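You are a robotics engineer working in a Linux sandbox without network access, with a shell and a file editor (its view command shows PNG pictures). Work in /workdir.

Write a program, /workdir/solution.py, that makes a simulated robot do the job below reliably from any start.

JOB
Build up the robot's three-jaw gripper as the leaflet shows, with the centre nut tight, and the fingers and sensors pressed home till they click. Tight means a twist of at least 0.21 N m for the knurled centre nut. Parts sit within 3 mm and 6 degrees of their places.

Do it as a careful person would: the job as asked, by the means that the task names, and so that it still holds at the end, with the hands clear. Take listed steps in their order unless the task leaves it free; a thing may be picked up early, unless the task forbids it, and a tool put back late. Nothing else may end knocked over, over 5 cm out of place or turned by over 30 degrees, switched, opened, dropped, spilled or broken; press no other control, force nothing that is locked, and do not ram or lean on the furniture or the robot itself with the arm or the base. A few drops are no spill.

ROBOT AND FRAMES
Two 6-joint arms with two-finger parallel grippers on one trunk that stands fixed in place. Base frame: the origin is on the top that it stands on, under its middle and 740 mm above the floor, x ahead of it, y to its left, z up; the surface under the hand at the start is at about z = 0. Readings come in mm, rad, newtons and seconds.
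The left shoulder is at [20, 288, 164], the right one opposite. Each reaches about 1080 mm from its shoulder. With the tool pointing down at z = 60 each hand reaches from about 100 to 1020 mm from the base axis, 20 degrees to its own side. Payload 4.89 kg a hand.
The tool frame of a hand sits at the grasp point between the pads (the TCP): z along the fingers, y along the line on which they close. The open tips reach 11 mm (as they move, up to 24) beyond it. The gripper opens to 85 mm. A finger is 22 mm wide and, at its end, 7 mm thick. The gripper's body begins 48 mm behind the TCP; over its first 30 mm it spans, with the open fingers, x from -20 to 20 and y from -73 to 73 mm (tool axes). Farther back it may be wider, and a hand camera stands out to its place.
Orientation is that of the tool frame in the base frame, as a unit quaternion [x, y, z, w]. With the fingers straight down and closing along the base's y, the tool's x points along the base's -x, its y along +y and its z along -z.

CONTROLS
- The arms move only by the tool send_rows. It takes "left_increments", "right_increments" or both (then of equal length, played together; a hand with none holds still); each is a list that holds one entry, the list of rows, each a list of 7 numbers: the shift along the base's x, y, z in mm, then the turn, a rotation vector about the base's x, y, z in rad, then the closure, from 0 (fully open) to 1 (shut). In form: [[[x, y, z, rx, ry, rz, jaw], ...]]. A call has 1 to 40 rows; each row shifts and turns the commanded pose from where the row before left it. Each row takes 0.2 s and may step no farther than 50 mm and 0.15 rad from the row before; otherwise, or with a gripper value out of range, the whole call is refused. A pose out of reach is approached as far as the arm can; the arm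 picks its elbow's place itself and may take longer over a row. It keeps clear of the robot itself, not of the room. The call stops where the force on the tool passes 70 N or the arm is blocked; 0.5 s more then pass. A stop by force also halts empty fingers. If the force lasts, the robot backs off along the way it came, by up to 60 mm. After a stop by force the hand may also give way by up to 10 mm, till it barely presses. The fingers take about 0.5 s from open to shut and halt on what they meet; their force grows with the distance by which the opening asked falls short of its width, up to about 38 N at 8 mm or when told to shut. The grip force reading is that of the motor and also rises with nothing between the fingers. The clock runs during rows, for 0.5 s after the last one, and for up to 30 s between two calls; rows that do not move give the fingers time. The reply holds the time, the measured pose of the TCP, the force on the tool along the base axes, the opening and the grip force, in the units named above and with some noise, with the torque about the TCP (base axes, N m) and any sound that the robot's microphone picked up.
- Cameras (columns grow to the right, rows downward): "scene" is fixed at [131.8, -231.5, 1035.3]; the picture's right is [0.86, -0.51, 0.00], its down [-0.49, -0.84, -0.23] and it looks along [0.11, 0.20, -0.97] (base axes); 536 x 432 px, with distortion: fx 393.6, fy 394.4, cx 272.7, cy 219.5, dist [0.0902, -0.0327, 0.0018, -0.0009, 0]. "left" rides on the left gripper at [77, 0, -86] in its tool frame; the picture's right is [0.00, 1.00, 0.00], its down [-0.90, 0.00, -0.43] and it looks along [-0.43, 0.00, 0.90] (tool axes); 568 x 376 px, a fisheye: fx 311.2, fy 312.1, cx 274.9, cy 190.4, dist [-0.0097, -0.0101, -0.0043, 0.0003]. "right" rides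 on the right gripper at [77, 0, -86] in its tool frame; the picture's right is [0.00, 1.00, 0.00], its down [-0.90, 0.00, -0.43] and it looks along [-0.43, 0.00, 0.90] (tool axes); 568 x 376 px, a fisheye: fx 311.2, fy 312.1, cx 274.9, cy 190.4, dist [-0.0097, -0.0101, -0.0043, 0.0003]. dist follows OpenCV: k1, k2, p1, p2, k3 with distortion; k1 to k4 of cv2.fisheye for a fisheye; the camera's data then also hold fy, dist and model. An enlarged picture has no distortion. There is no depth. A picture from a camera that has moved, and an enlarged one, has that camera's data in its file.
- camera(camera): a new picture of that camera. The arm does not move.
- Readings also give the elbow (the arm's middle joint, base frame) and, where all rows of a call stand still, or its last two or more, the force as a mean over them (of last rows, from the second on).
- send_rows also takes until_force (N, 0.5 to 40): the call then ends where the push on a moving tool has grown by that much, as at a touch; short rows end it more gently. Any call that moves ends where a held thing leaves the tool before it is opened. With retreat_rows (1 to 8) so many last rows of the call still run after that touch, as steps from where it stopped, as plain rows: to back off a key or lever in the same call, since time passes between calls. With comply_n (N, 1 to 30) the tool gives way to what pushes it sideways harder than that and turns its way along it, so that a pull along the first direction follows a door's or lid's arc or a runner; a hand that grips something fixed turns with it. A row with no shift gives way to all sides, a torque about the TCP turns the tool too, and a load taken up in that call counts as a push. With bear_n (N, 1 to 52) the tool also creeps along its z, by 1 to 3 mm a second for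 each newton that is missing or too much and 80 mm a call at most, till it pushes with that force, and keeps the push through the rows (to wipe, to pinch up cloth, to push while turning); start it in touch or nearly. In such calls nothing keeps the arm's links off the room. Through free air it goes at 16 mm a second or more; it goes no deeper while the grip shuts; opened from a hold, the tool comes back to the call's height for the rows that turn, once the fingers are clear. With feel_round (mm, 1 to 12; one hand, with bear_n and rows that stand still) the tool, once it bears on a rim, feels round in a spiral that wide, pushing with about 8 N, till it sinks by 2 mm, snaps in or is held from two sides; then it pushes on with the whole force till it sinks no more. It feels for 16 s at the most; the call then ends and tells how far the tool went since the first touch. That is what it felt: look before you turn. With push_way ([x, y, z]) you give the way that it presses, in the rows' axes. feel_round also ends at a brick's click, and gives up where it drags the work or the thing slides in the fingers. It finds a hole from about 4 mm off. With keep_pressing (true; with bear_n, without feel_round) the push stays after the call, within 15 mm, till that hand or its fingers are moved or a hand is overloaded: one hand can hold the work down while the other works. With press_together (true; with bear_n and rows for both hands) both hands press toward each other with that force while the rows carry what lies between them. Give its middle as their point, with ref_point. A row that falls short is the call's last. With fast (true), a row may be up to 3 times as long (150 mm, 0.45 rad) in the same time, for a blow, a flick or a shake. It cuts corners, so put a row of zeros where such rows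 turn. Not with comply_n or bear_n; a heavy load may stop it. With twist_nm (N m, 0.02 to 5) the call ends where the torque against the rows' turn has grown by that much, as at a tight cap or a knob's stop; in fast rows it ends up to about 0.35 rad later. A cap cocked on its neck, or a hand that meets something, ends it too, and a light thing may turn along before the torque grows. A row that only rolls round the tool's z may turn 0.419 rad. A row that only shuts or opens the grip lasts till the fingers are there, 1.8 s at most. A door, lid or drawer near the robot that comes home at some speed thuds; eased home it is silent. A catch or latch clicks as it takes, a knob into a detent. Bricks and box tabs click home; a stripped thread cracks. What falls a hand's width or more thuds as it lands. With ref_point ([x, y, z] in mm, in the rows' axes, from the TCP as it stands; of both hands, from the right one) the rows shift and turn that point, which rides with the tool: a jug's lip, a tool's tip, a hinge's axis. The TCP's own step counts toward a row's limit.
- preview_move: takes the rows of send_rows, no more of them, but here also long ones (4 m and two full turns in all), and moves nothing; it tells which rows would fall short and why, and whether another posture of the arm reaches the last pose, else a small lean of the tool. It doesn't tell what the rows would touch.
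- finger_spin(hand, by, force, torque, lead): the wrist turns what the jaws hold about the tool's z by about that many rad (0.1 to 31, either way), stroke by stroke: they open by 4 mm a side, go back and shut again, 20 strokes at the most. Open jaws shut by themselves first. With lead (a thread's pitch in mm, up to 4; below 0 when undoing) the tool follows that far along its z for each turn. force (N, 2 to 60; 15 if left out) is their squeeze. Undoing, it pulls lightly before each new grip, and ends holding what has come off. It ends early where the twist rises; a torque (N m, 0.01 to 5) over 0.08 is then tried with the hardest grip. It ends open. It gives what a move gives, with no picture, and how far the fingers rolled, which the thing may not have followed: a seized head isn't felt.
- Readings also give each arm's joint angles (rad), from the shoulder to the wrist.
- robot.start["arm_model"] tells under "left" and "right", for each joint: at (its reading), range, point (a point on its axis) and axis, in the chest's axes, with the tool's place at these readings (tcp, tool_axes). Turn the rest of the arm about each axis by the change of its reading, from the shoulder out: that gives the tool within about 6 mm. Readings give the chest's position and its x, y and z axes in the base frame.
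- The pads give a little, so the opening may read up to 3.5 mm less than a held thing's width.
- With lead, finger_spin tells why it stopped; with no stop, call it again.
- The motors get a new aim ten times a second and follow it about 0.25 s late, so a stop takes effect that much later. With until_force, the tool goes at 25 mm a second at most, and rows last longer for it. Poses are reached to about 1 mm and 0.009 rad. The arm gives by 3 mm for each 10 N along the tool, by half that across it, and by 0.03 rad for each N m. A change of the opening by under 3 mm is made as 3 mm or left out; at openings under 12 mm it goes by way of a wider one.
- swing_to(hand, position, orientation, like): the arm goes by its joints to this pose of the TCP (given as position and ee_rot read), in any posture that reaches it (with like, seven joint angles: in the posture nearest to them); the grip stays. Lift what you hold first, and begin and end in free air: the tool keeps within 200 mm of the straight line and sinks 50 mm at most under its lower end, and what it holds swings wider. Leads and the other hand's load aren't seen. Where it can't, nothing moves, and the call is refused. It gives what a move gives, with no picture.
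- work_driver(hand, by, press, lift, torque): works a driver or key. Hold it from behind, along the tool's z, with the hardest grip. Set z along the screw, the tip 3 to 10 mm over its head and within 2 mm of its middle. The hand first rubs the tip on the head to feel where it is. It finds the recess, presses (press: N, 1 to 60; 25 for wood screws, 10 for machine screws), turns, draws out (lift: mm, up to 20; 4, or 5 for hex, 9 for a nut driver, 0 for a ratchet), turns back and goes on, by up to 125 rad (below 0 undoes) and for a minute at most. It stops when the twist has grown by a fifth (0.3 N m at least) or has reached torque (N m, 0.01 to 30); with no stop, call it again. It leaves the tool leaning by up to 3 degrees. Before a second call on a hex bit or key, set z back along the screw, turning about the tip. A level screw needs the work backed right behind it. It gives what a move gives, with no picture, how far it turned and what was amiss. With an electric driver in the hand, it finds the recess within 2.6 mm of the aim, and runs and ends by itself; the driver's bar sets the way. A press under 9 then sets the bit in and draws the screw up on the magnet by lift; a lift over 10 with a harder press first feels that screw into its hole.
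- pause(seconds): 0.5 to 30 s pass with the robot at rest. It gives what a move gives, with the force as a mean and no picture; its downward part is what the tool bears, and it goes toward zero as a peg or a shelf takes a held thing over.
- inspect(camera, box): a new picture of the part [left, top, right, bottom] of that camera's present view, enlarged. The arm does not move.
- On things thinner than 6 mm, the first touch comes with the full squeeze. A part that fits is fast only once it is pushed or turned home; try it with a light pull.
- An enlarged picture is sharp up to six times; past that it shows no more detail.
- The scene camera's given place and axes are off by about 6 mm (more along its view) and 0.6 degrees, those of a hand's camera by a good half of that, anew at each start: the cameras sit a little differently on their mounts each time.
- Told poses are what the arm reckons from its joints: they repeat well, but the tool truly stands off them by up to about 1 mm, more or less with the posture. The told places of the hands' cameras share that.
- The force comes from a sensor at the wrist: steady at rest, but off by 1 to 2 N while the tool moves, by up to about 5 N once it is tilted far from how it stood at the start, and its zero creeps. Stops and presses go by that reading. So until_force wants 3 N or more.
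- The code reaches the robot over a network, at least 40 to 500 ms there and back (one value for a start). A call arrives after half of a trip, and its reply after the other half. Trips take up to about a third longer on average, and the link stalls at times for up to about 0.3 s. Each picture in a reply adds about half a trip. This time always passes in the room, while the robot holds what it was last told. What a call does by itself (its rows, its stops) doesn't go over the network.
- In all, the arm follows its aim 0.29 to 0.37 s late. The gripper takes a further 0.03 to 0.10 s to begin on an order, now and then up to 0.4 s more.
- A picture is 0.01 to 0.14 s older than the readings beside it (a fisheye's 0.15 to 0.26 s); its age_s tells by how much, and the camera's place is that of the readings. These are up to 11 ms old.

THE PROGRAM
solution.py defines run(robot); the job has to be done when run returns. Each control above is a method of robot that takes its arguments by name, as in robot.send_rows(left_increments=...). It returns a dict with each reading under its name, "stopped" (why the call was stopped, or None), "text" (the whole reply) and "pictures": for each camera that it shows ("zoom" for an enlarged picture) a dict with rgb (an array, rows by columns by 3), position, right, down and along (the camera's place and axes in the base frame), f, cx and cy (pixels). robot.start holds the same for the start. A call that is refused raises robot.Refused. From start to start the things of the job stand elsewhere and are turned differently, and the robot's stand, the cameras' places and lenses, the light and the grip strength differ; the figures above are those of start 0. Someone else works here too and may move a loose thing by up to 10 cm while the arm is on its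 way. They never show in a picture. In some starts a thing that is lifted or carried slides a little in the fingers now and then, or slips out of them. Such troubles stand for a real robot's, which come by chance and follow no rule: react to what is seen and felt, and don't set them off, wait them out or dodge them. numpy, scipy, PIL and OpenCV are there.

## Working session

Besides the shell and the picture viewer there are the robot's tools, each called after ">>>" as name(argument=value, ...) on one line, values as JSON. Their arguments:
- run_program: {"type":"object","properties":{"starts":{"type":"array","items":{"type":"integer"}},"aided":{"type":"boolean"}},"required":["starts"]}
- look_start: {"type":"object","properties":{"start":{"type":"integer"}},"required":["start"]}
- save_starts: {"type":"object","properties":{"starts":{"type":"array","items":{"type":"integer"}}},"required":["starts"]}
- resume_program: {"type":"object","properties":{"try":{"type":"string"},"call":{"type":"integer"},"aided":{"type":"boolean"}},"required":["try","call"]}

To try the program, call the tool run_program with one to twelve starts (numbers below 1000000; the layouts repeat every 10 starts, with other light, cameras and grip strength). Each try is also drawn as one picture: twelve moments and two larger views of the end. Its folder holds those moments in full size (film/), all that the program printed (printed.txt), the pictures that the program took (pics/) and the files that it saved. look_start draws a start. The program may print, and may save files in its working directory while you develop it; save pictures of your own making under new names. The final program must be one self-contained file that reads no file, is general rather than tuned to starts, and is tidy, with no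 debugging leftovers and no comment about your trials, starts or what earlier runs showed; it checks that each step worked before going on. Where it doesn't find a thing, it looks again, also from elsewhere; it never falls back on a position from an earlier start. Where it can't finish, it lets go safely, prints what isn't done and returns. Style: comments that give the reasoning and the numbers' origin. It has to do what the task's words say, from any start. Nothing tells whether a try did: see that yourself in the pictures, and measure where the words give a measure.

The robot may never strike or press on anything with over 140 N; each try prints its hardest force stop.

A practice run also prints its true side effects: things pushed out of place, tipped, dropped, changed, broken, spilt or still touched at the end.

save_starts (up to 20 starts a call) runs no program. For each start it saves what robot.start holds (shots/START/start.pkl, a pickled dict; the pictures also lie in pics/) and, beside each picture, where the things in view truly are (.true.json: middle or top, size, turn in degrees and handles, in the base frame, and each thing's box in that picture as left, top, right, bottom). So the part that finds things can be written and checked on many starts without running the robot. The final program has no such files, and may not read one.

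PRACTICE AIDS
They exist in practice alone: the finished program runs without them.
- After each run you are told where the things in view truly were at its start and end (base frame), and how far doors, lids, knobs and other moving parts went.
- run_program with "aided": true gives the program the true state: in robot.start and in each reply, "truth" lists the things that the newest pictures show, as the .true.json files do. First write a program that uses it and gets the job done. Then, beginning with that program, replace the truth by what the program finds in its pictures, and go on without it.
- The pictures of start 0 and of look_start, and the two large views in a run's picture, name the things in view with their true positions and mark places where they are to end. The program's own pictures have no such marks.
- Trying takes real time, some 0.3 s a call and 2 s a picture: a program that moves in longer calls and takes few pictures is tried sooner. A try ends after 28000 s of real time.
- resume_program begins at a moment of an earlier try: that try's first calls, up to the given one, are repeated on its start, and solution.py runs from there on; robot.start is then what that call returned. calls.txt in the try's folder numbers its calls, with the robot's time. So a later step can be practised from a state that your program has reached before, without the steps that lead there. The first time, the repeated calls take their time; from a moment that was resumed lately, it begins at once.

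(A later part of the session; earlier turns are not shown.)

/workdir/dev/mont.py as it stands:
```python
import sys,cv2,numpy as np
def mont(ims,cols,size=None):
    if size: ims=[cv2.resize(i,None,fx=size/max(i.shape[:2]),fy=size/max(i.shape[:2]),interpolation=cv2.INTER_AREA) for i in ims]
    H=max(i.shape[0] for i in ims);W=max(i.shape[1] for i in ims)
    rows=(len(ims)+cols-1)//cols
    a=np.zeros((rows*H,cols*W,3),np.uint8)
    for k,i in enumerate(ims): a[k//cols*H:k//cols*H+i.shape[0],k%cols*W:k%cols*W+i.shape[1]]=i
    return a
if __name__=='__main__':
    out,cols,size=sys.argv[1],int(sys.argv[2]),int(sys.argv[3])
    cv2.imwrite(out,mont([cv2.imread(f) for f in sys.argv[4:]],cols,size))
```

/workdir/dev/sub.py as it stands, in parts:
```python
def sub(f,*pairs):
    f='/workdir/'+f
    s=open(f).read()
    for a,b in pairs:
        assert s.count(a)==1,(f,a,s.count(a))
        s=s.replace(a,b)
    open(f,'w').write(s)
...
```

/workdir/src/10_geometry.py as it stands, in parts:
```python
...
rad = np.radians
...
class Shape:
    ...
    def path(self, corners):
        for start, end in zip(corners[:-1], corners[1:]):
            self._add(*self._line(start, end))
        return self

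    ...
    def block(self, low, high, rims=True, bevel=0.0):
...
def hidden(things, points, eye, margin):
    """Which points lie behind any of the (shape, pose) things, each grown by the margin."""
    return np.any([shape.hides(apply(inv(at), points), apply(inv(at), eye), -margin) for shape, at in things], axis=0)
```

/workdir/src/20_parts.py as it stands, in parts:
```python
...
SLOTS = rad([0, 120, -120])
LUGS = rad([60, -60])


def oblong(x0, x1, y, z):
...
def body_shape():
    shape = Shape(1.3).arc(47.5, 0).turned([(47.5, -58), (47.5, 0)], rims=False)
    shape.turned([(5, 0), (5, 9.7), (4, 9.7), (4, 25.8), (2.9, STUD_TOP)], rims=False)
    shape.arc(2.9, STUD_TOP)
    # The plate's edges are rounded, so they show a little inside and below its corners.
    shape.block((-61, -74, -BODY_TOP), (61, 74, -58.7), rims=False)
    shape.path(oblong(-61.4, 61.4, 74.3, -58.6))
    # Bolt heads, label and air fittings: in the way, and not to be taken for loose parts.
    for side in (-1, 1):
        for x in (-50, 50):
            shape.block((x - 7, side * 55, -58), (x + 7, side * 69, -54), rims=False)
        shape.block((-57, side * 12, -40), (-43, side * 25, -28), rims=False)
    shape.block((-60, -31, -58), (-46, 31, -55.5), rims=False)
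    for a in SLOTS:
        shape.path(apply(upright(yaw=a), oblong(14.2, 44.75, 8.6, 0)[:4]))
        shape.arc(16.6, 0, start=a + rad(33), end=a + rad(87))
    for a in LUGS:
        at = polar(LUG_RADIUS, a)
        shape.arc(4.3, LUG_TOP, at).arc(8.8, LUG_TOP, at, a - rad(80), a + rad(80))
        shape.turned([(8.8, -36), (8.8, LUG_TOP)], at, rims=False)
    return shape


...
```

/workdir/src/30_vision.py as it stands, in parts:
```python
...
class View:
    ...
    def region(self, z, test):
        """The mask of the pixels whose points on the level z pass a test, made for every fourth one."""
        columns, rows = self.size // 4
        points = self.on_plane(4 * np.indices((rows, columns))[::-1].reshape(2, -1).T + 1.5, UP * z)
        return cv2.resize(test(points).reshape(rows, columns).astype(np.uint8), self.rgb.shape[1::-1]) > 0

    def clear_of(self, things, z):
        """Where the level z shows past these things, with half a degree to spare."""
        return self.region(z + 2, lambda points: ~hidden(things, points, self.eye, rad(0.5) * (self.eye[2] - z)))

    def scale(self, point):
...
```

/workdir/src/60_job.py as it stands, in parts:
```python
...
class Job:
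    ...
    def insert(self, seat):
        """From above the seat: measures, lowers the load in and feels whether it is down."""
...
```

```bash
cd /workdir && ls runs | tail -15; ls dev; cat dev/t_sight.py dev/data.py dev/sub.py dev/lg.sh; cat dev/t_sv.py
```

```text
018_start36
018_start37
018_start38
018_start39
018_start40
019_start41
019_start42
019_start43
019_start44
019_start45
019_start46
019_start47
019_start48
019_start49
019_start50
base.py
col.py
data.py
dims.py
dims2.py
dims3.py
dims4.py
dims5.py
drop.py
exp1.py
exp2.py
exp3.py
exp4.py
exp5.py
hooks.py
lg.sh
mkresume.py
mont.py
resume.py
sub.py
t.py
t_cal.py
t_col.py
t_hand.py
t_holds.py
t_plate.py
t_ref.py
t_ref2.py
t_ref3.py
t_ref4.py
t_ref5.py
t_sight.py
t_survey.py
t_sv.py
t_yaw.py
tri.py
vis.py
from data import *
K={k.name:k for k in (BLOCK,RING,JAW,COVER,NUT,FINGER,SENSOR)}
def bench_at(run,step):
    d=pickle.load(open(f'/workdir/runs/{run}/snap{step:02d}.pkl','rb'))
    b=Bench([np.array([60,420.]),np.array([60,-420.])]); b.body=d['body']; b.fitted=[(K[n],p) for n,p in d['fitted']]; b.loose=[Part(K[n],p,s) for n,p,s in d['loose']]
    return b,d
def view_at(run,V,c,d,op=60):
    side=[l for l in open(f'/workdir/runs/{run}/calls.txt') if l.split()[0]==str(c)][0]; side='left' if 'left' in side else 'right'
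    mount,body,_,cam=d['arms'][side]; T=View(V[c],np.eye(4)).pose@inv(cam)
    return View(V[c],mount,(hand_shape(op+2.5),T)),body
if __name__=='__main__':
  run='018_start37'; V=views(run)
  for step,c,spot,kind in ((2,74,(378,91),JAW),(2,77,(240,327),JAW),(8,387,(77,-146),FINGER),(8,397,(360,0),FINGER),(8,476,(310,-87),FINGER)):
    b,d=bench_at(run,step); v,b.body=view_at(run,V,c,d); t=time.time()
    print(c,[(p.kind.name,p.heart.round(),round(p.share,2)) for p in b.sight(v,np.r_[spot,15.],65,kind)],time.time()-t)
import sys,os,pickle,json,time,glob,re; sys.path.insert(0,'/workdir');sys.path.insert(0,'/workdir/dev'); os.chdir('/tmp')
from solution import *
from mont import mont
def views(run):
    d=f'/workdir/runs/{run}'
    calls=[int(l.split()[0]) for l in open(d+'/calls.txt') if 'inspect' in l]
    pics=sorted(glob.glob(d+'/pics/*_zoom.png'),key=lambda f:int(os.path.basename(f).split('_')[0])); assert len(calls)==len(pics),(len(calls),len(pics))
    out={}
    for c,p in zip(calls,pics):
        j=json.load(open(p[:-3]+'json')); j['rgb']=cv2.imread(p)[:,:,::-1]; out[c]=j
    return out
CAM=np.eye(4); CAM[:3,:3]=Rotation.from_matrix(np.c_[[0,1,0],[-.9026,0,-.4305],[-.4305,0,.9026]]).as_matrix(); CAM[:3,3]=(77,0,-86)
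def sub(f,*pairs):
    f='/workdir/'+f
    s=open(f).read()
    for a,b in pairs:
        assert s.count(a)==1,(f,a,s.count(a))
        s=s.replace(a,b)
    open(f,'w').write(s)
def between(f,a,b,new):
    f='/workdir/'+f
    s=open(f).read(); i=s.index(a); j=s.index(b,i+1) if b else len(s)
    open(f,'w').write(s[:i]+new+s[j:])
#!/bin/bash
# compact view of a log
sed -e 's/\[ */[/g; s/  */ /g; s/ \]/]/g; s/-0\. /0 /g; s/-0\.\]/0]/g; s/\. / /g; s/\.\]/]/g; s/\.0\([],)]\)/\1/g' "$1/log.txt" | tr -d "'"
from data import *
fs=[]
for s in range(10,20):
    d=pickle.load(open(f'/workdir/runs/010_start{s}/survey.pkl','rb'))
    vs=[View(d[k],np.eye(4),None) for k in ('left','right')]
    for v in vs: v.hand=(hand_shape(87),v.pose@inv(CAM))
    b=Bench([np.array([60,420.]),np.array([60,-420.])]); b.find_fixtures(vs); b.body=upright((260,-50 if b.body[1,3]<-25 else 0,68)); t=time.time(); DBG['calls']=s; b.survey(vs)
    print(s,len(b.loose),[(p.kind.name.split()[-1][:2],*p.heart[:2].round().astype(int).tolist()) for p in b.loose if p.kind.colour=='grey'],round(time.time()-t,1))
```

```bash
cd /workdir && dev/lg.sh runs/019_start41 | grep -n -A40 'DROPPED' | tail -60 | cut -c1-220; ls runs/019_start41 | tail -40 | tr '\n' ' '
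```

```text
59- truth [([350, 102, 16], [0, 31], -113, 0), ([290, -50, 72], [56, 87], 0, 0), ([231, 147, 16], [0, 31], -87, 0)]
60-=== step 2 call 102 t=214 real=492
61- sight [(jaw, [232, 146, 16], 0.82), (jaw, [349, 101, 16], 0.73)]
62-base jaw right table [231 146.7 -0.2] r[0 -0.1 92.9] 0.98 hold [0 0 37.2] r[0 0 0] lean 0 w 10.0
63- gripped 10.1 30.6 [0.3 0.3 1.3] [-0.6 -0.2 0.8] r[0.2 0 0.2]
64- in hand [1.6 -0.2 -2.3] r[-0.1 0 -0.5] 0.77 10.1
65- ref [0.1 0.1 0] swing [0.2 -0.1 0.7] 0.77
66- TRUE-known [-0.3 0 -0.7] TRUE-est [-0.4 0 -0.7] tilt 0
67- in hand [2.6 -0.5 -1.7] r[-0.1 0.4 -0.4] 0.77 10.1
68- in hand [2.6 -0.5 -1.7] r[-0.1 0.4 -0.4] 0.77 10.1
69- in hand [3.1 -0.4 -3.4] r[0.1 2.1 -0.2] 0.83 10.1
70- slide [-0.2 0.1 -1.6] swing [0.1 0.4 0.6] 0.77
71- TRUE-known [-0.7 -0.2 0.3] TRUE-est [-0.5 0.1 2] tilt 0
72- body [-0.3 0 0.1] r[0 0 0] 0.79
73- touch [-0.2 0 1.9] r[0 0.1 -0.1] call 120
74- seated [-1.2 -0.1 0] r[-0.2 0.2 -0.2] 0.7
75- truth [([350, 102, 16], [0, 31], -113, 0), ([290, -50, 72], [56, 87], 0, 0), ([245, -24, 72], [56, 87], 121, 0)]
76-=== step 3 call 123 t=256 real=591
--
126:DROPPED at row 12 of 22 [247.9 -35.8 149.1] r[-179.9 0.5 0.2]
127-SETBACK practice drop call 199
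128- truth [([209, 6, 19], [10, 28], -94, 0)]
129- seated [3.6 -1.3 0] r[0 0 0] 0.17
130- seated [-2.9 -2.6 0] r[0 0 0] 0.18
131- seated [-3.2 -1 0] r[0 0 0] 0.2
132- sight []
133- sight [(block, [141, 236, 12], 0), (sensor, [148, 215, 35], 0), (sensor, [130, 254, 35], 0)]
134- sight [(finger, [298, -353, 23], 0), (finger, [207, -372, 23], 0), (finger, [198, -167, 23], 0)]
135- sight [(finger, [199, -167, 23], 0.83)]
136- sight [(finger, [300, -353, 23], 0.85)]
137- sight [(finger, [209, -372, 23], 0.89)]
138- sight [(finger, [299, -350, 23], 0), (finger, [197, -167, 23], 0)]
139- sight [(finger, [300, -352, 23], 0), (finger, [209, -371, 23], 0)]
140- sight [(finger, [299, -352, 23], 0), (finger, [209, -371, 23], 0), (finger, [199, -167, 23], 0)]
141- sight [(finger, [299, -352, 23], 0), (finger, [209, -371, 23], 0), (finger, [199, -167, 23], 0)]
142- sight [(nut, [155, 211, 10], 0)]
143- sight []
144- sight [(block, [139, 233, 12], 0), (sensor, [131, 253, 35], 0)]
145- sight [(block, [137, 243, 12], 0), (sensor, [130, 253, 35], 0), (sensor, [149, 213, 35], 0)]
146- sight [(block, [139, 235, 12], 0.64), (sensor, [130, 254, 35], 0.62), (sensor, [148, 215, 35], 0.62)]
147- sight [(finger, [199, -167, 23], 0.8)]
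148- sight [(finger, [300, -353, 23], 0.88)]
149- sight [(finger, [210, -372, 23], 0.92)]
150-SETBACK no centre nut was found within reach call 269
151- truth [([209, 6, 19], [10, 28], -94, 0)]
152- seated [0 -0.3 0] r[0 0 0] 0.17
153- seated [-1.4 -3.7 0] r[0 -0.1 0] 0.18
154- seated [-0.2 3.7 0] r[0 0 0] 0.19
155- sight []
156- sight [(block, [141, 236, 12], 0), (sensor, [148, 215, 35], 0), (sensor, [130, 254, 35], 0)]
157- sight [(finger, [298, -353, 23], 0), (finger, [208, -372, 23], 0), (finger, [199, -168, 23], 0)]
158- sight [(finger, [198, -167, 22], 0.81)]
159- sight [(finger, [300, -353, 23], 0.84)]
160- sight [(finger, [210, -372, 23], 0.92)]
161- sight [(finger, [299, -351, 23], 0), (finger, [198, -166, 23], 0)]
162- sight [(finger, [300, -352, 23], 0), (finger, [210, -371, 23], 0)]
163- sight [(finger, [299, -352, 23], 0), (finger, [209, -371, 23], 0), (finger, [199, -167, 23], 0)]
164- sight [(finger, [299, -351, 23], 0), (finger, [209, -370, 23], 0), (finger, [199, -167, 23], 0)]
165- sight [(finger, [161, 207, 23], 0)]
166- sight []
o0321_sight.jpg o0324_sight.jpg o0329_sight.jpg o0335_sight.jpg o0341_sight.jpg o0344_sight.jpg o0349_seated.jpg o0352_seated.jpg o0355_seated.jpg o0358_sight.jpg o0362_sight.jpg o0366_sight.jpg o0369_sight.jpg o0372_sight.jpg o0375_sight.jpg o0378_sight.jpg o0381_sight.jpg o0384_sight.jpg o0389_sight.jpg o0392_sight.jpg o0395_sight.jpg o0398_sight.jpg o0403_sight.jpg o0409_sight.jpg o0415_sight.jpg o0418_sight.jpg pics printed.txt snap00.pkl snap01.pkl snap02.pkl snap03.pkl snap04.pkl snap05.pkl snap1065.pkl snap1200.pkl snap1270.pkl snap1345.pkl snap1419.pkl solution.py 
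```

```bash
cd /workdir && ls runs/019_start41/o02[0-6]*_sight.jpg | tr '\n' ' '; python3 dev/mont.py /tmp/m.png 4 480 $(ls runs/019_start41/o02[0-6]*_sight.jpg | sed -n '1,3p;7,15p'); ls runs/019_start42/o00[4-9]*_sight.jpg runs/019_start42/o01[0-1]*_sight.jpg| tr '\n' ' '
```

```text
runs/019_start41/o0214_sight.jpg runs/019_start41/o0218_sight.jpg runs/019_start41/o0222_sight.jpg runs/019_start41/o0225_sight.jpg runs/019_start41/o0228_sight.jpg runs/019_start41/o0231_sight.jpg runs/019_start41/o0234_sight.jpg runs/019_start41/o0237_sight.jpg runs/019_start41/o0240_sight.jpg runs/019_start41/o0245_sight.jpg runs/019_start41/o0248_sight.jpg runs/019_start41/o0251_sight.jpg runs/019_start41/o0254_sight.jpg runs/019_start41/o0257_sight.jpg runs/019_start41/o0263_sight.jpg runs/019_start41/o0266_sight.jpg runs/019_start41/o0269_sight.jpg runs/019_start42/o0056_sight.jpg runs/019_start42/o0060_sight.jpg runs/019_start42/o0064_sight.jpg runs/019_start42/o0067_sight.jpg runs/019_start42/o0070_sight.jpg runs/019_start42/o0073_sight.jpg runs/019_start42/o0078_sight.jpg runs/019_start42/o0081_sight.jpg runs/019_start42/o0084_sight.jpg runs/019_start42/o0087_sight.jpg runs/019_start42/o0101_sight.jpg runs/019_start42/o0105_sight.jpg runs/019_start42/o0109_sight.jpg runs/019_start42/o0112_sight.jpg runs/019_start42/o0115_sight.jpg runs/019_start42/o0118_sight.jpg 
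```

View /tmp/m.png

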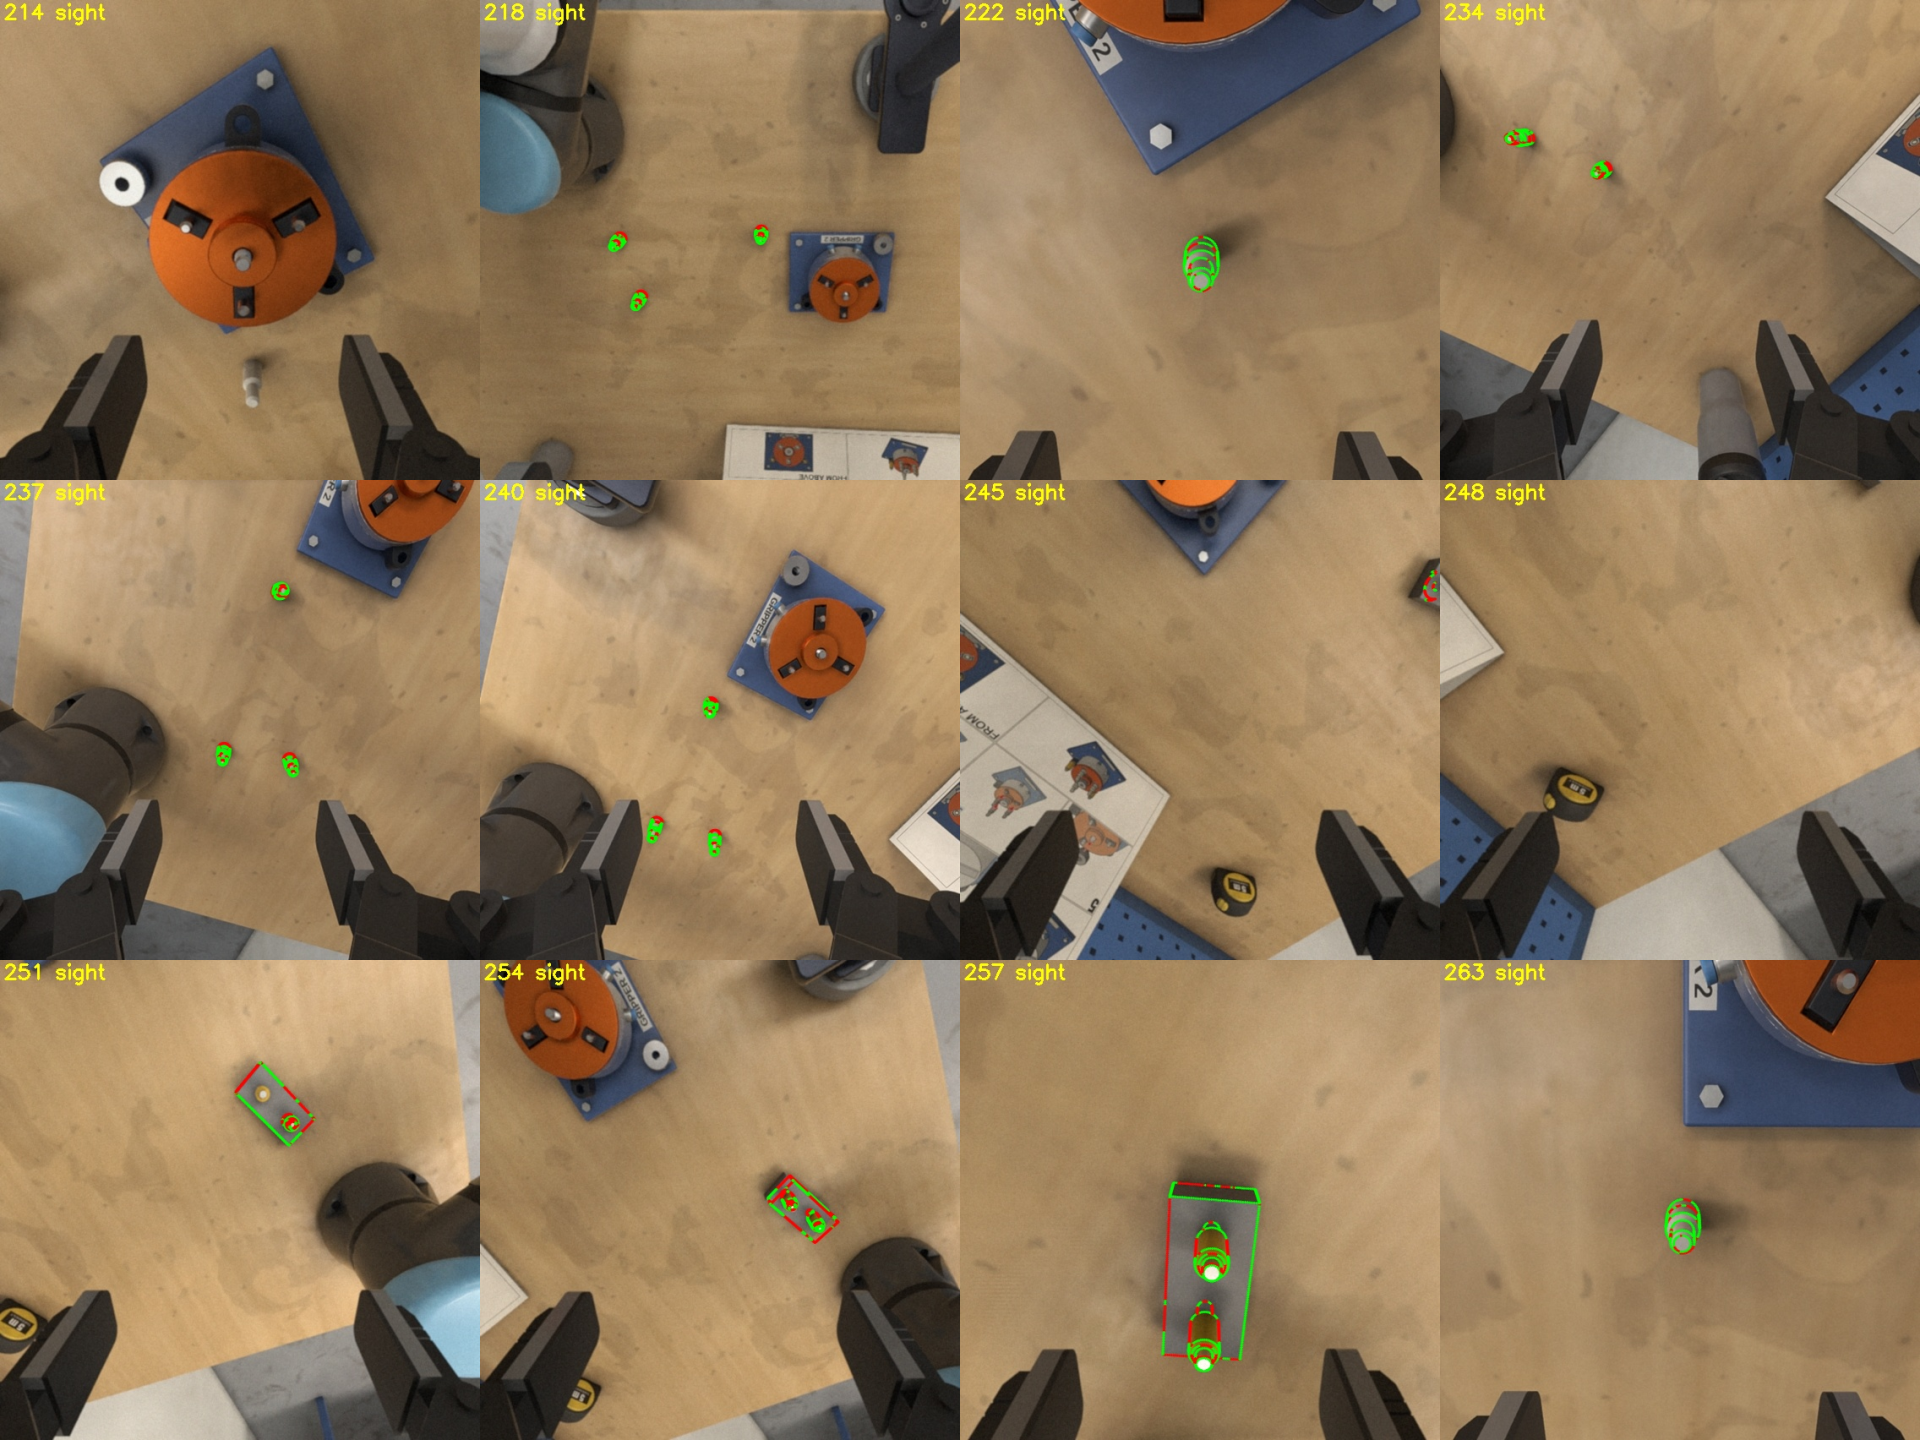

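```bash
cd /workdir && for r in runs/0*; do [ -f $r/log.txt ] && dev/lg.sh $r | grep -B5 -A4 'left the tool' | grep -E 'table|left the tool|truth|SETBACK' | cut -c1-190 | sed "s|^|$(basename $r) |"; done | head -70
```

```text
014_start24 base jaw right table [378.2 196.6 -0.4] r[0 0 69] 0.78 hold [0 0 37.2] r[0 0 0]
014_start24  #100 t=235 send_rows: heard: thud | stopped in row 5 (right hand): the held thing left the tool; the commanded pose is now the measured one
014_start24 SETBACK stopped in row 5 (right hand): the held thing left the tool; the commanded pose is now the measured one call 100
014_start24  truth [([291, 0, 72], [56, 87], 0, 0), ([378, 197, 16], [0, 31], -111, 0), ([208, 232, 16], [0, 31], -128, 0)]
014_start26 wedge ring right table [117.1 57.7 -0.9] r[0 0 0] 0.92 hold [6.6 0 38.7] r[25.1 0 178.2]
014_start26  #35 t=78 send_rows: heard: thud | stopped in row 16 (right hand): the held thing left the tool; the commanded pose is now the measured one
014_start26 SETBACK stopped in row 16 (right hand): the held thing left the tool; the commanded pose is now the measured one call 35
014_start26  truth [([252, 195, 14], [-10, 39], -39, 129)]
015_start33 base jaw right table [388.5 260 0] r[0 0.1 87.2] 0.78 hold [0 0 37.2] r[0 0 180] lean 0 cost -2.0 w 10
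015_start33  #98 t=202 send_rows: stopped in row 5 (right hand): the held thing left the tool; the commanded pose is now the measured one
015_start33 SETBACK stopped in row 5 (right hand): the held thing left the tool; the commanded pose is now the measured one call 98
015_start33  truth [([290, -50, 72], [56, 87], 0, 0), ([244, -23, 72], [56, 87], 119, 0), ([369, 287, 16], [0, 31], -53, 0)]
015_start33 centre nut right table [200 120.9 -0.1] r[0 0 0] 0.86 hold [0 0 29.2] r[0 0 120] lean 0 cost -2.0 w 28
015_start33  #205 t=396 send_rows: stopped in row 6 (right hand): the held thing left the tool; the commanded pose is now the measured one
015_start33 SETBACK stopped in row 6 (right hand): the held thing left the tool; the commanded pose is now the measured one call 205
015_start33  truth [([198, 117, 9], [0, 18], -94, 0)]
018_start37 gripper finger left table [171.6 -376.2 -0.1] r[0 0.1 0] 0.84 hold [6.7 0 32.3] r[25.1 0 178.2] lean -16 w 15.0
018_start37  #303 t=828 send_rows: heard: thud, thud | stopped in row 18 (left hand): the held thing left the tool; the commanded pose is now the measured one
018_start37 SETBACK stopped in row 18 (left hand): the held thing left the tool; the commanded pose is now the measured one call 303
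018_start37  truth [([292, 0, 99], [77, 121], 43, 0), ([76, -145, 22], [0, 44], -107, 0), ([354, -133, 8], [-3, 18], -79, 90)]
018_start39 gripper finger left table [93.3 -285.4 -0.1] r[-0.1 0 0] 0.88 hold [3.3 5.8 32.3] r[-16.7 -9.7 -119.1] lean -16 w 15.0
018_start39  #215 t=578 send_rows: heard: thud | stopped in row 13 (left hand): the held thing left the tool; the commanded pose is now the measured one
018_start39 SETBACK stopped in row 13 (left hand): the held thing left the tool; the commanded pose is now the measured one call 215
018_start39  truth [([292, 0, 99], [77, 121], -167, 0), ([319, -325, 22], [0, 44], -117, 0), ([115, -191, 8], [-4, 19], -70, 93)]
019_start47 base jaw right table [378.3 90.7 -0.1] r[0 -0.1 57.7] 0.97 hold [0 0 37.2] r[0 0 0] lean 0 w 10.0
019_start47  #84 t=193 send_rows: stopped in row 5 (right hand): the held thing left the tool; the commanded pose is now the measured one
019_start47 SETBACK practice drop call 86
019_start47  truth [([291, 0, 72], [56, 87], -180, 0), ([388, 114, 8], [0, 16], -108, 90), ([241, 327, 16], [0, 31], -125, 0)]
```

```bash
cd /workdir && cp -r src /tmp/src_before_todos && python3 - <<'E'
import sys; sys.path.insert(0,'dev')
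from sub import *
sub('src/20_parts.py',
('''    # Bolt heads, label and air fittings: in the way, and not to be taken for loose parts.
    for side in (-1, 1):
        for x in (-50, 50):
            shape.block((x - 7, side * 55, -58), (x + 7, side * 69, -54), rims=False)
''','''    # The air fittings and the label are not to be taken for loose parts.
    for side in (-1, 1):
'''),
('''LUGS = rad([60, -60])
''','''LUGS = rad([60, -60])
PLATE, BOLT = (61, 74), (50, 62)        # a corner of the plate, and the bolt head in it
'''))
sub('src/30_vision.py',
('''        """Where the level z shows past these things, with half a degree to spare."""
        return self.region(z + 2, lambda points: ~hidden(things, points, self.eye, rad(0.5) * (self.eye[2] - z)))
''','''        """Where nothing of these things shows that is higher than z, with half a degree to spare."""
        spare = rad(0.5) * (self.eye[2] - z)
        return self.region(z + spare, lambda points: ~hidden(things, points, self.eye, spare))
'''))
E
ls runs/019_start43/study* runs/0*/study* | wc -l; python3 dev/mont.py /tmp/m.png 2 700 runs/019_start43/o0181_study*; dev/lg.sh runs/019_start43 | grep -A1 study
```

```text
96
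 study centre nut [260.3 78.5 -4.4] r[-0.3 0.8 40] centre [260.4 78.6 4.6] tilt 1 0.78 standing 0.43 call 181
 TRUE [(nut, [261, 78, 9], 180)]
```

View /tmp/m.png

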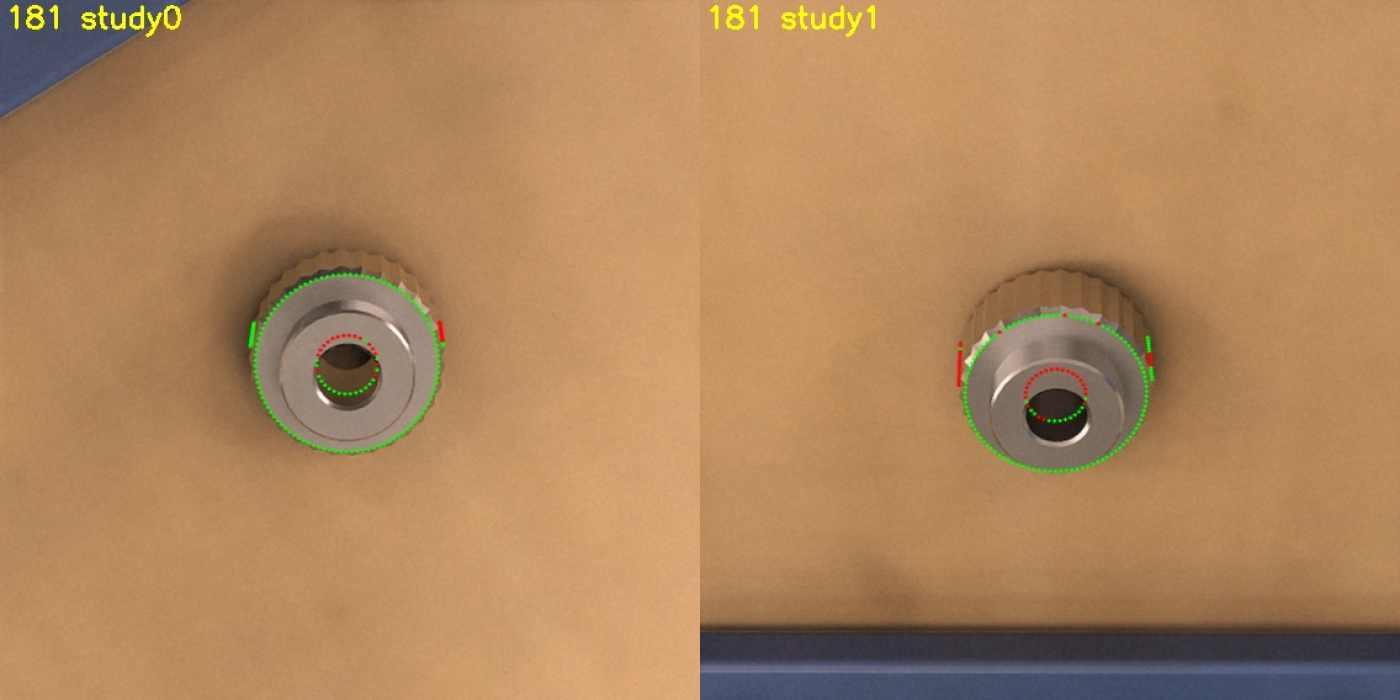

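```bash
cd /workdir && diff -r /tmp/src_before_todos src; ls runs/0*/study*.pkl | sed 's|runs/||; s|/study.*||' | sort | uniq -c | tr '\n' ' '
```

```text
diff -r /tmp/src_before_todos/20_parts.py src/20_parts.py
14a15
> PLATE, BOLT = (61, 74), (50, 62)        # a corner of the plate, and the bolt head in it
28c29
<     # Bolt heads, label and air fittings: in the way, and not to be taken for loose parts.
---
>     # The air fittings and the label are not to be taken for loose parts.
30,31d30
<         for x in (-50, 50):
<             shape.block((x - 7, side * 55, -58), (x + 7, side * 69, -54), rims=False)
diff -r /tmp/src_before_todos/30_vision.py src/30_vision.py
37,38c37,39
<         """Where the level z shows past these things, with half a degree to spare."""
<         return self.region(z + 2, lambda points: ~hidden(things, points, self.eye, rad(0.5) * (self.eye[2] - z)))
---
>         """Where nothing of these things shows that is higher than z, with half a degree to spare."""
>         spare = rad(0.5) * (self.eye[2] - z)
>         return self.region(z + spare, lambda points: ~hidden(things, points, self.eye, spare))
      9 015_start33       5 015_start35      12 018_start37       1 018_start39       1 019_start43      21 019_start44       6 019_start45       4 019_start46      18 019_start47       1 019_start48      16 019_start49       1 019_start50 
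```

```bash
cd /workdir && for r in runs/018* runs/019*; do dev/lg.sh $r | grep -A1 '^ study' | grep -v '^--' | paste - - | sed -e 's/\[[^]]*\] r\[[^]]*\] //' | cut -c1-170 | sed "s|^|$(basename $r | cut -c10-) |"; done | awk '{k=$1" "$4" "$NF; if (c[k]++<1) print}' | head -60
```

```text
37  study gripper finger centre [352.9 -132.5 8] tilt 90 0.8 standing 0.25 call 329	 TRUE [(finger, [354, -133, 8], 90)]
37  study gripper finger centre [315.3 -52.9 3.4] tilt 115 0.44 standing 0.24 call 401	 TRUE []
39  study gripper finger centre [116.7 -191 8.1] tilt 90 0.78 standing 0.25 call 241	 TRUE [(finger, [116, -191, 8], 90)]
43  study centre nut centre [260.4 78.6 4.6] tilt 1 0.78 standing 0.43 call 181	 TRUE [(nut, [261, 78, 9], 180)]
44  study base jaw centre [289 7.3 73.8] tilt 56 0.59 standing 0.31 call 76	 TRUE [(jaw, [290, 7, 73], 57)]
44  study base jaw centre [290.6 7.5 73.2] tilt 58 0.66 standing 0.3 call 151	 TRUE [(jaw, [291, 7, 73], 58)]
44  study base jaw centre [290.7 7.3 73.6] tilt 55 0.76 standing 0.3 call 593	 TRUE [(jaw, [291, 7, 73], 55)]
45  study slotted cover centre [259.2 0.3 73.7] tilt 180 0.89 standing 0.3 call 217	 TRUE [(ring, [260, 0, 67], 0)]
45  study gripper finger centre [283.5 -164.5 8.5] tilt 90 0.68 standing 0.3 call 326	 TRUE [(finger, [284, -164, 8], 90)]
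45  study gripper finger centre [234.3 -88.6 12.8] tilt 78 0.77 standing 0.3 call 484	 TRUE [(finger, [235, -88, 12], 78)]
45  study jaw sensor centre [183.7 254.8 26.9] tilt 0 0.89 standing 0.33 call 627	 TRUE [(sensor, [185, 255, 27], 0)]
46  study gripper finger centre [79.6 -98.8 9] tilt 90 0.88 standing 0.27 call 281	 TRUE [(finger, [80, -98, 8], 90)]
46  study jaw sensor centre [115.8 190.8 33.4] tilt 0 0.63 standing 0.63 call 413	 TRUE [(block, [114, 213, 12], 0)]
47  study base jaw centre [312.3 120.4 16.8] tilt 0 0.66 standing 0.66 call 51	 TRUE [(jaw, [313, 121, 16], 0)]
47  study base jaw centre [386.8 113.1 8.9] tilt 90 0.75 standing 0.31 call 114	 TRUE [(jaw, [388, 114, 8], 90)]
47  study slotted cover centre [451.1 129 9.2] tilt 180 0.9 standing 0.29 call 233	 TRUE [(cover, [452, 129, 9], 180)]
48  study base jaw centre [220.7 -22.6 74.5] tilt 111 0.68 standing 0.27 call 194	 TRUE [(jaw, [220, -22, 74], 110)]
49  study slotted cover centre [297.5 -167 9.4] tilt 180 0.88 standing 0.29 call 211	 TRUE [(cover, [297, -166, 9], 180)]
50  study jaw sensor centre [90.2 262.3 32.9] tilt 0 0.81 standing 0.81 call 311	 TRUE [(block, [92, 283, 12], 0)]
```

```bash
cd /workdir && dev/lg.sh runs/019_start45 | grep -n -B14 -A22 'study slotted cover' | cut -c1-200; python3 dev/mont.py /tmp/m.png 3 600 runs/019_start45/o0217_study* runs/019_start49/o0211_study* runs/019_start44/o0076_study*
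```

```text
111-=== step 4 call 185 t=373 real=813
112- sight [(cover, [258, -124, 11], 0.9)]
113-slotted cover right table [257.9 -124 0.1] r[0 0.1 109.1] 0.94 hold [-1.5 2.6 32.1] r[0 0 -60] lean 0 w 34.0
114- gripped 33.6 33.2 [0 -0.4 2.4] [-0.5 0.3 -0.5] r[0.1 -0.1 -0.1]
115- in hand [1.1 0.4 -0.7] r[0 -0.1 -0.4] 0.95 33.6
116- ref [0.3 0 0] swing [-0.1 0 0.5] 0.95
117- TRUE-known [-0.8 0.6 0.3] TRUE-est [-1.1 -0.5 0.2] tilt 0
118-DROPPED at row 15 of 16 [260 -1.6 149.6] r[90.5 -155.5 0.7]
119-SETBACK practice drop call 200
120- truth [([260, 0, 86], [77, 95], -94, 0)]
121- seated [0 0.1 0] r[0.1 0 1] 0.33
122- seated [0.3 0.1 0] r[0.2 0 1] 0.32
123- seated [0 0.4 0] r[-0.1 -0.4 0.6] 0.34
124- sight [(cover, [269, 1, 78], 0)]
125: study slotted cover [259.2 0.3 82.8] r[90 155.8 -0.3] centre [259.2 0.3 73.7] tilt 180 0.89 standing 0.3 call 217
126- TRUE [(ring, [260, 0, 67], 0)]
127- sight [(cover, [271, 0, 78], 0)]
128: study slotted cover [259.9 -0.4 77.2] r[0.1 0 -3.9] centre [259.9 -0.4 86.4] tilt 0 0.81 standing 0.28 call 227
129- TRUE [(ring, [260, 0, 67], 0)]
130-slotted cover left table [259.7 -0.6 77.1] r[0.1 0 -3.9] 0.9 hold [-1.5 2.6 32.1] r[0 0 -60] lean 0 w 34.0
131- gripped 33.6 32.5 [-0.2 1.2 0.2] [-0.4 -0.1 -0.6] r[0.2 -0.4 -0.4]
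132- in hand [-0.7 -0.3 -0.9] r[-0.2 -0.1 0.1] 0.93 33.6
133- ref [0.8 0 0.1] swing [0 -0.3 -0.2] 0.93
134- TRUE-known [0.9 -0.3 0.2] TRUE-est [0.1 0.4 0.2] tilt 0
135- in hand [0.4 -0.7 -0.7] r[0.1 0 0] 0.92 33.6
136- in hand [0.4 -0.7 -0.7] r[0 0 0] 0.92 33.6
137- in hand [0.4 -0.7 -0.7] r[0.1 0 0] 0.92 33.6
138- slide [0 0 -0.3] swing [0 0 0] 0.92
139- TRUE-known [-0.2 0.8 -0.2] TRUE-est [-0.2 0.9 0.1] tilt 0
140- body [0 0.1 0] r[0 0 0] 0.9
141- touch [-0.2 0.6 0.7] r[0.3 -0.3 -0.2] call 242
142- seated [-0.1 -0.3 0] r[0 0.1 -0.1] 0.84
143- truth [([260, 0, 77], [68, 86], -90, 0)]
144-=== step 5 call 245 t=506 real=1091
145- sight [(block, [185, 314, 12], 0), (sensor, [190, 326, 35], 0), (sensor, [167, 289, 35], 0), (nut, [246, 175, 10], 0)]
146- sight [(finger, [343, -328, 23], 0), (finger, [209, -239, 23], 0), (finger, [105, -195, 23], 0)]
147- sight [(nut, [243, 176, 10], 0.84)]
148-centre nut right table [242.6 176 0] r[0 -0.1 0] 0.99 hold [0 0 29.2] r[0 0 60] lean 0 w 28.0
149- gripped 28.2 32.7 [-0.6 -0.6 0.7] [0.1 -0.2 -0.1] r[-0.1 0.1 -0.4]
150- in hand [-0.7 0.4 -0.6] r[0.4 0.3 0] 0.99 28.2
```

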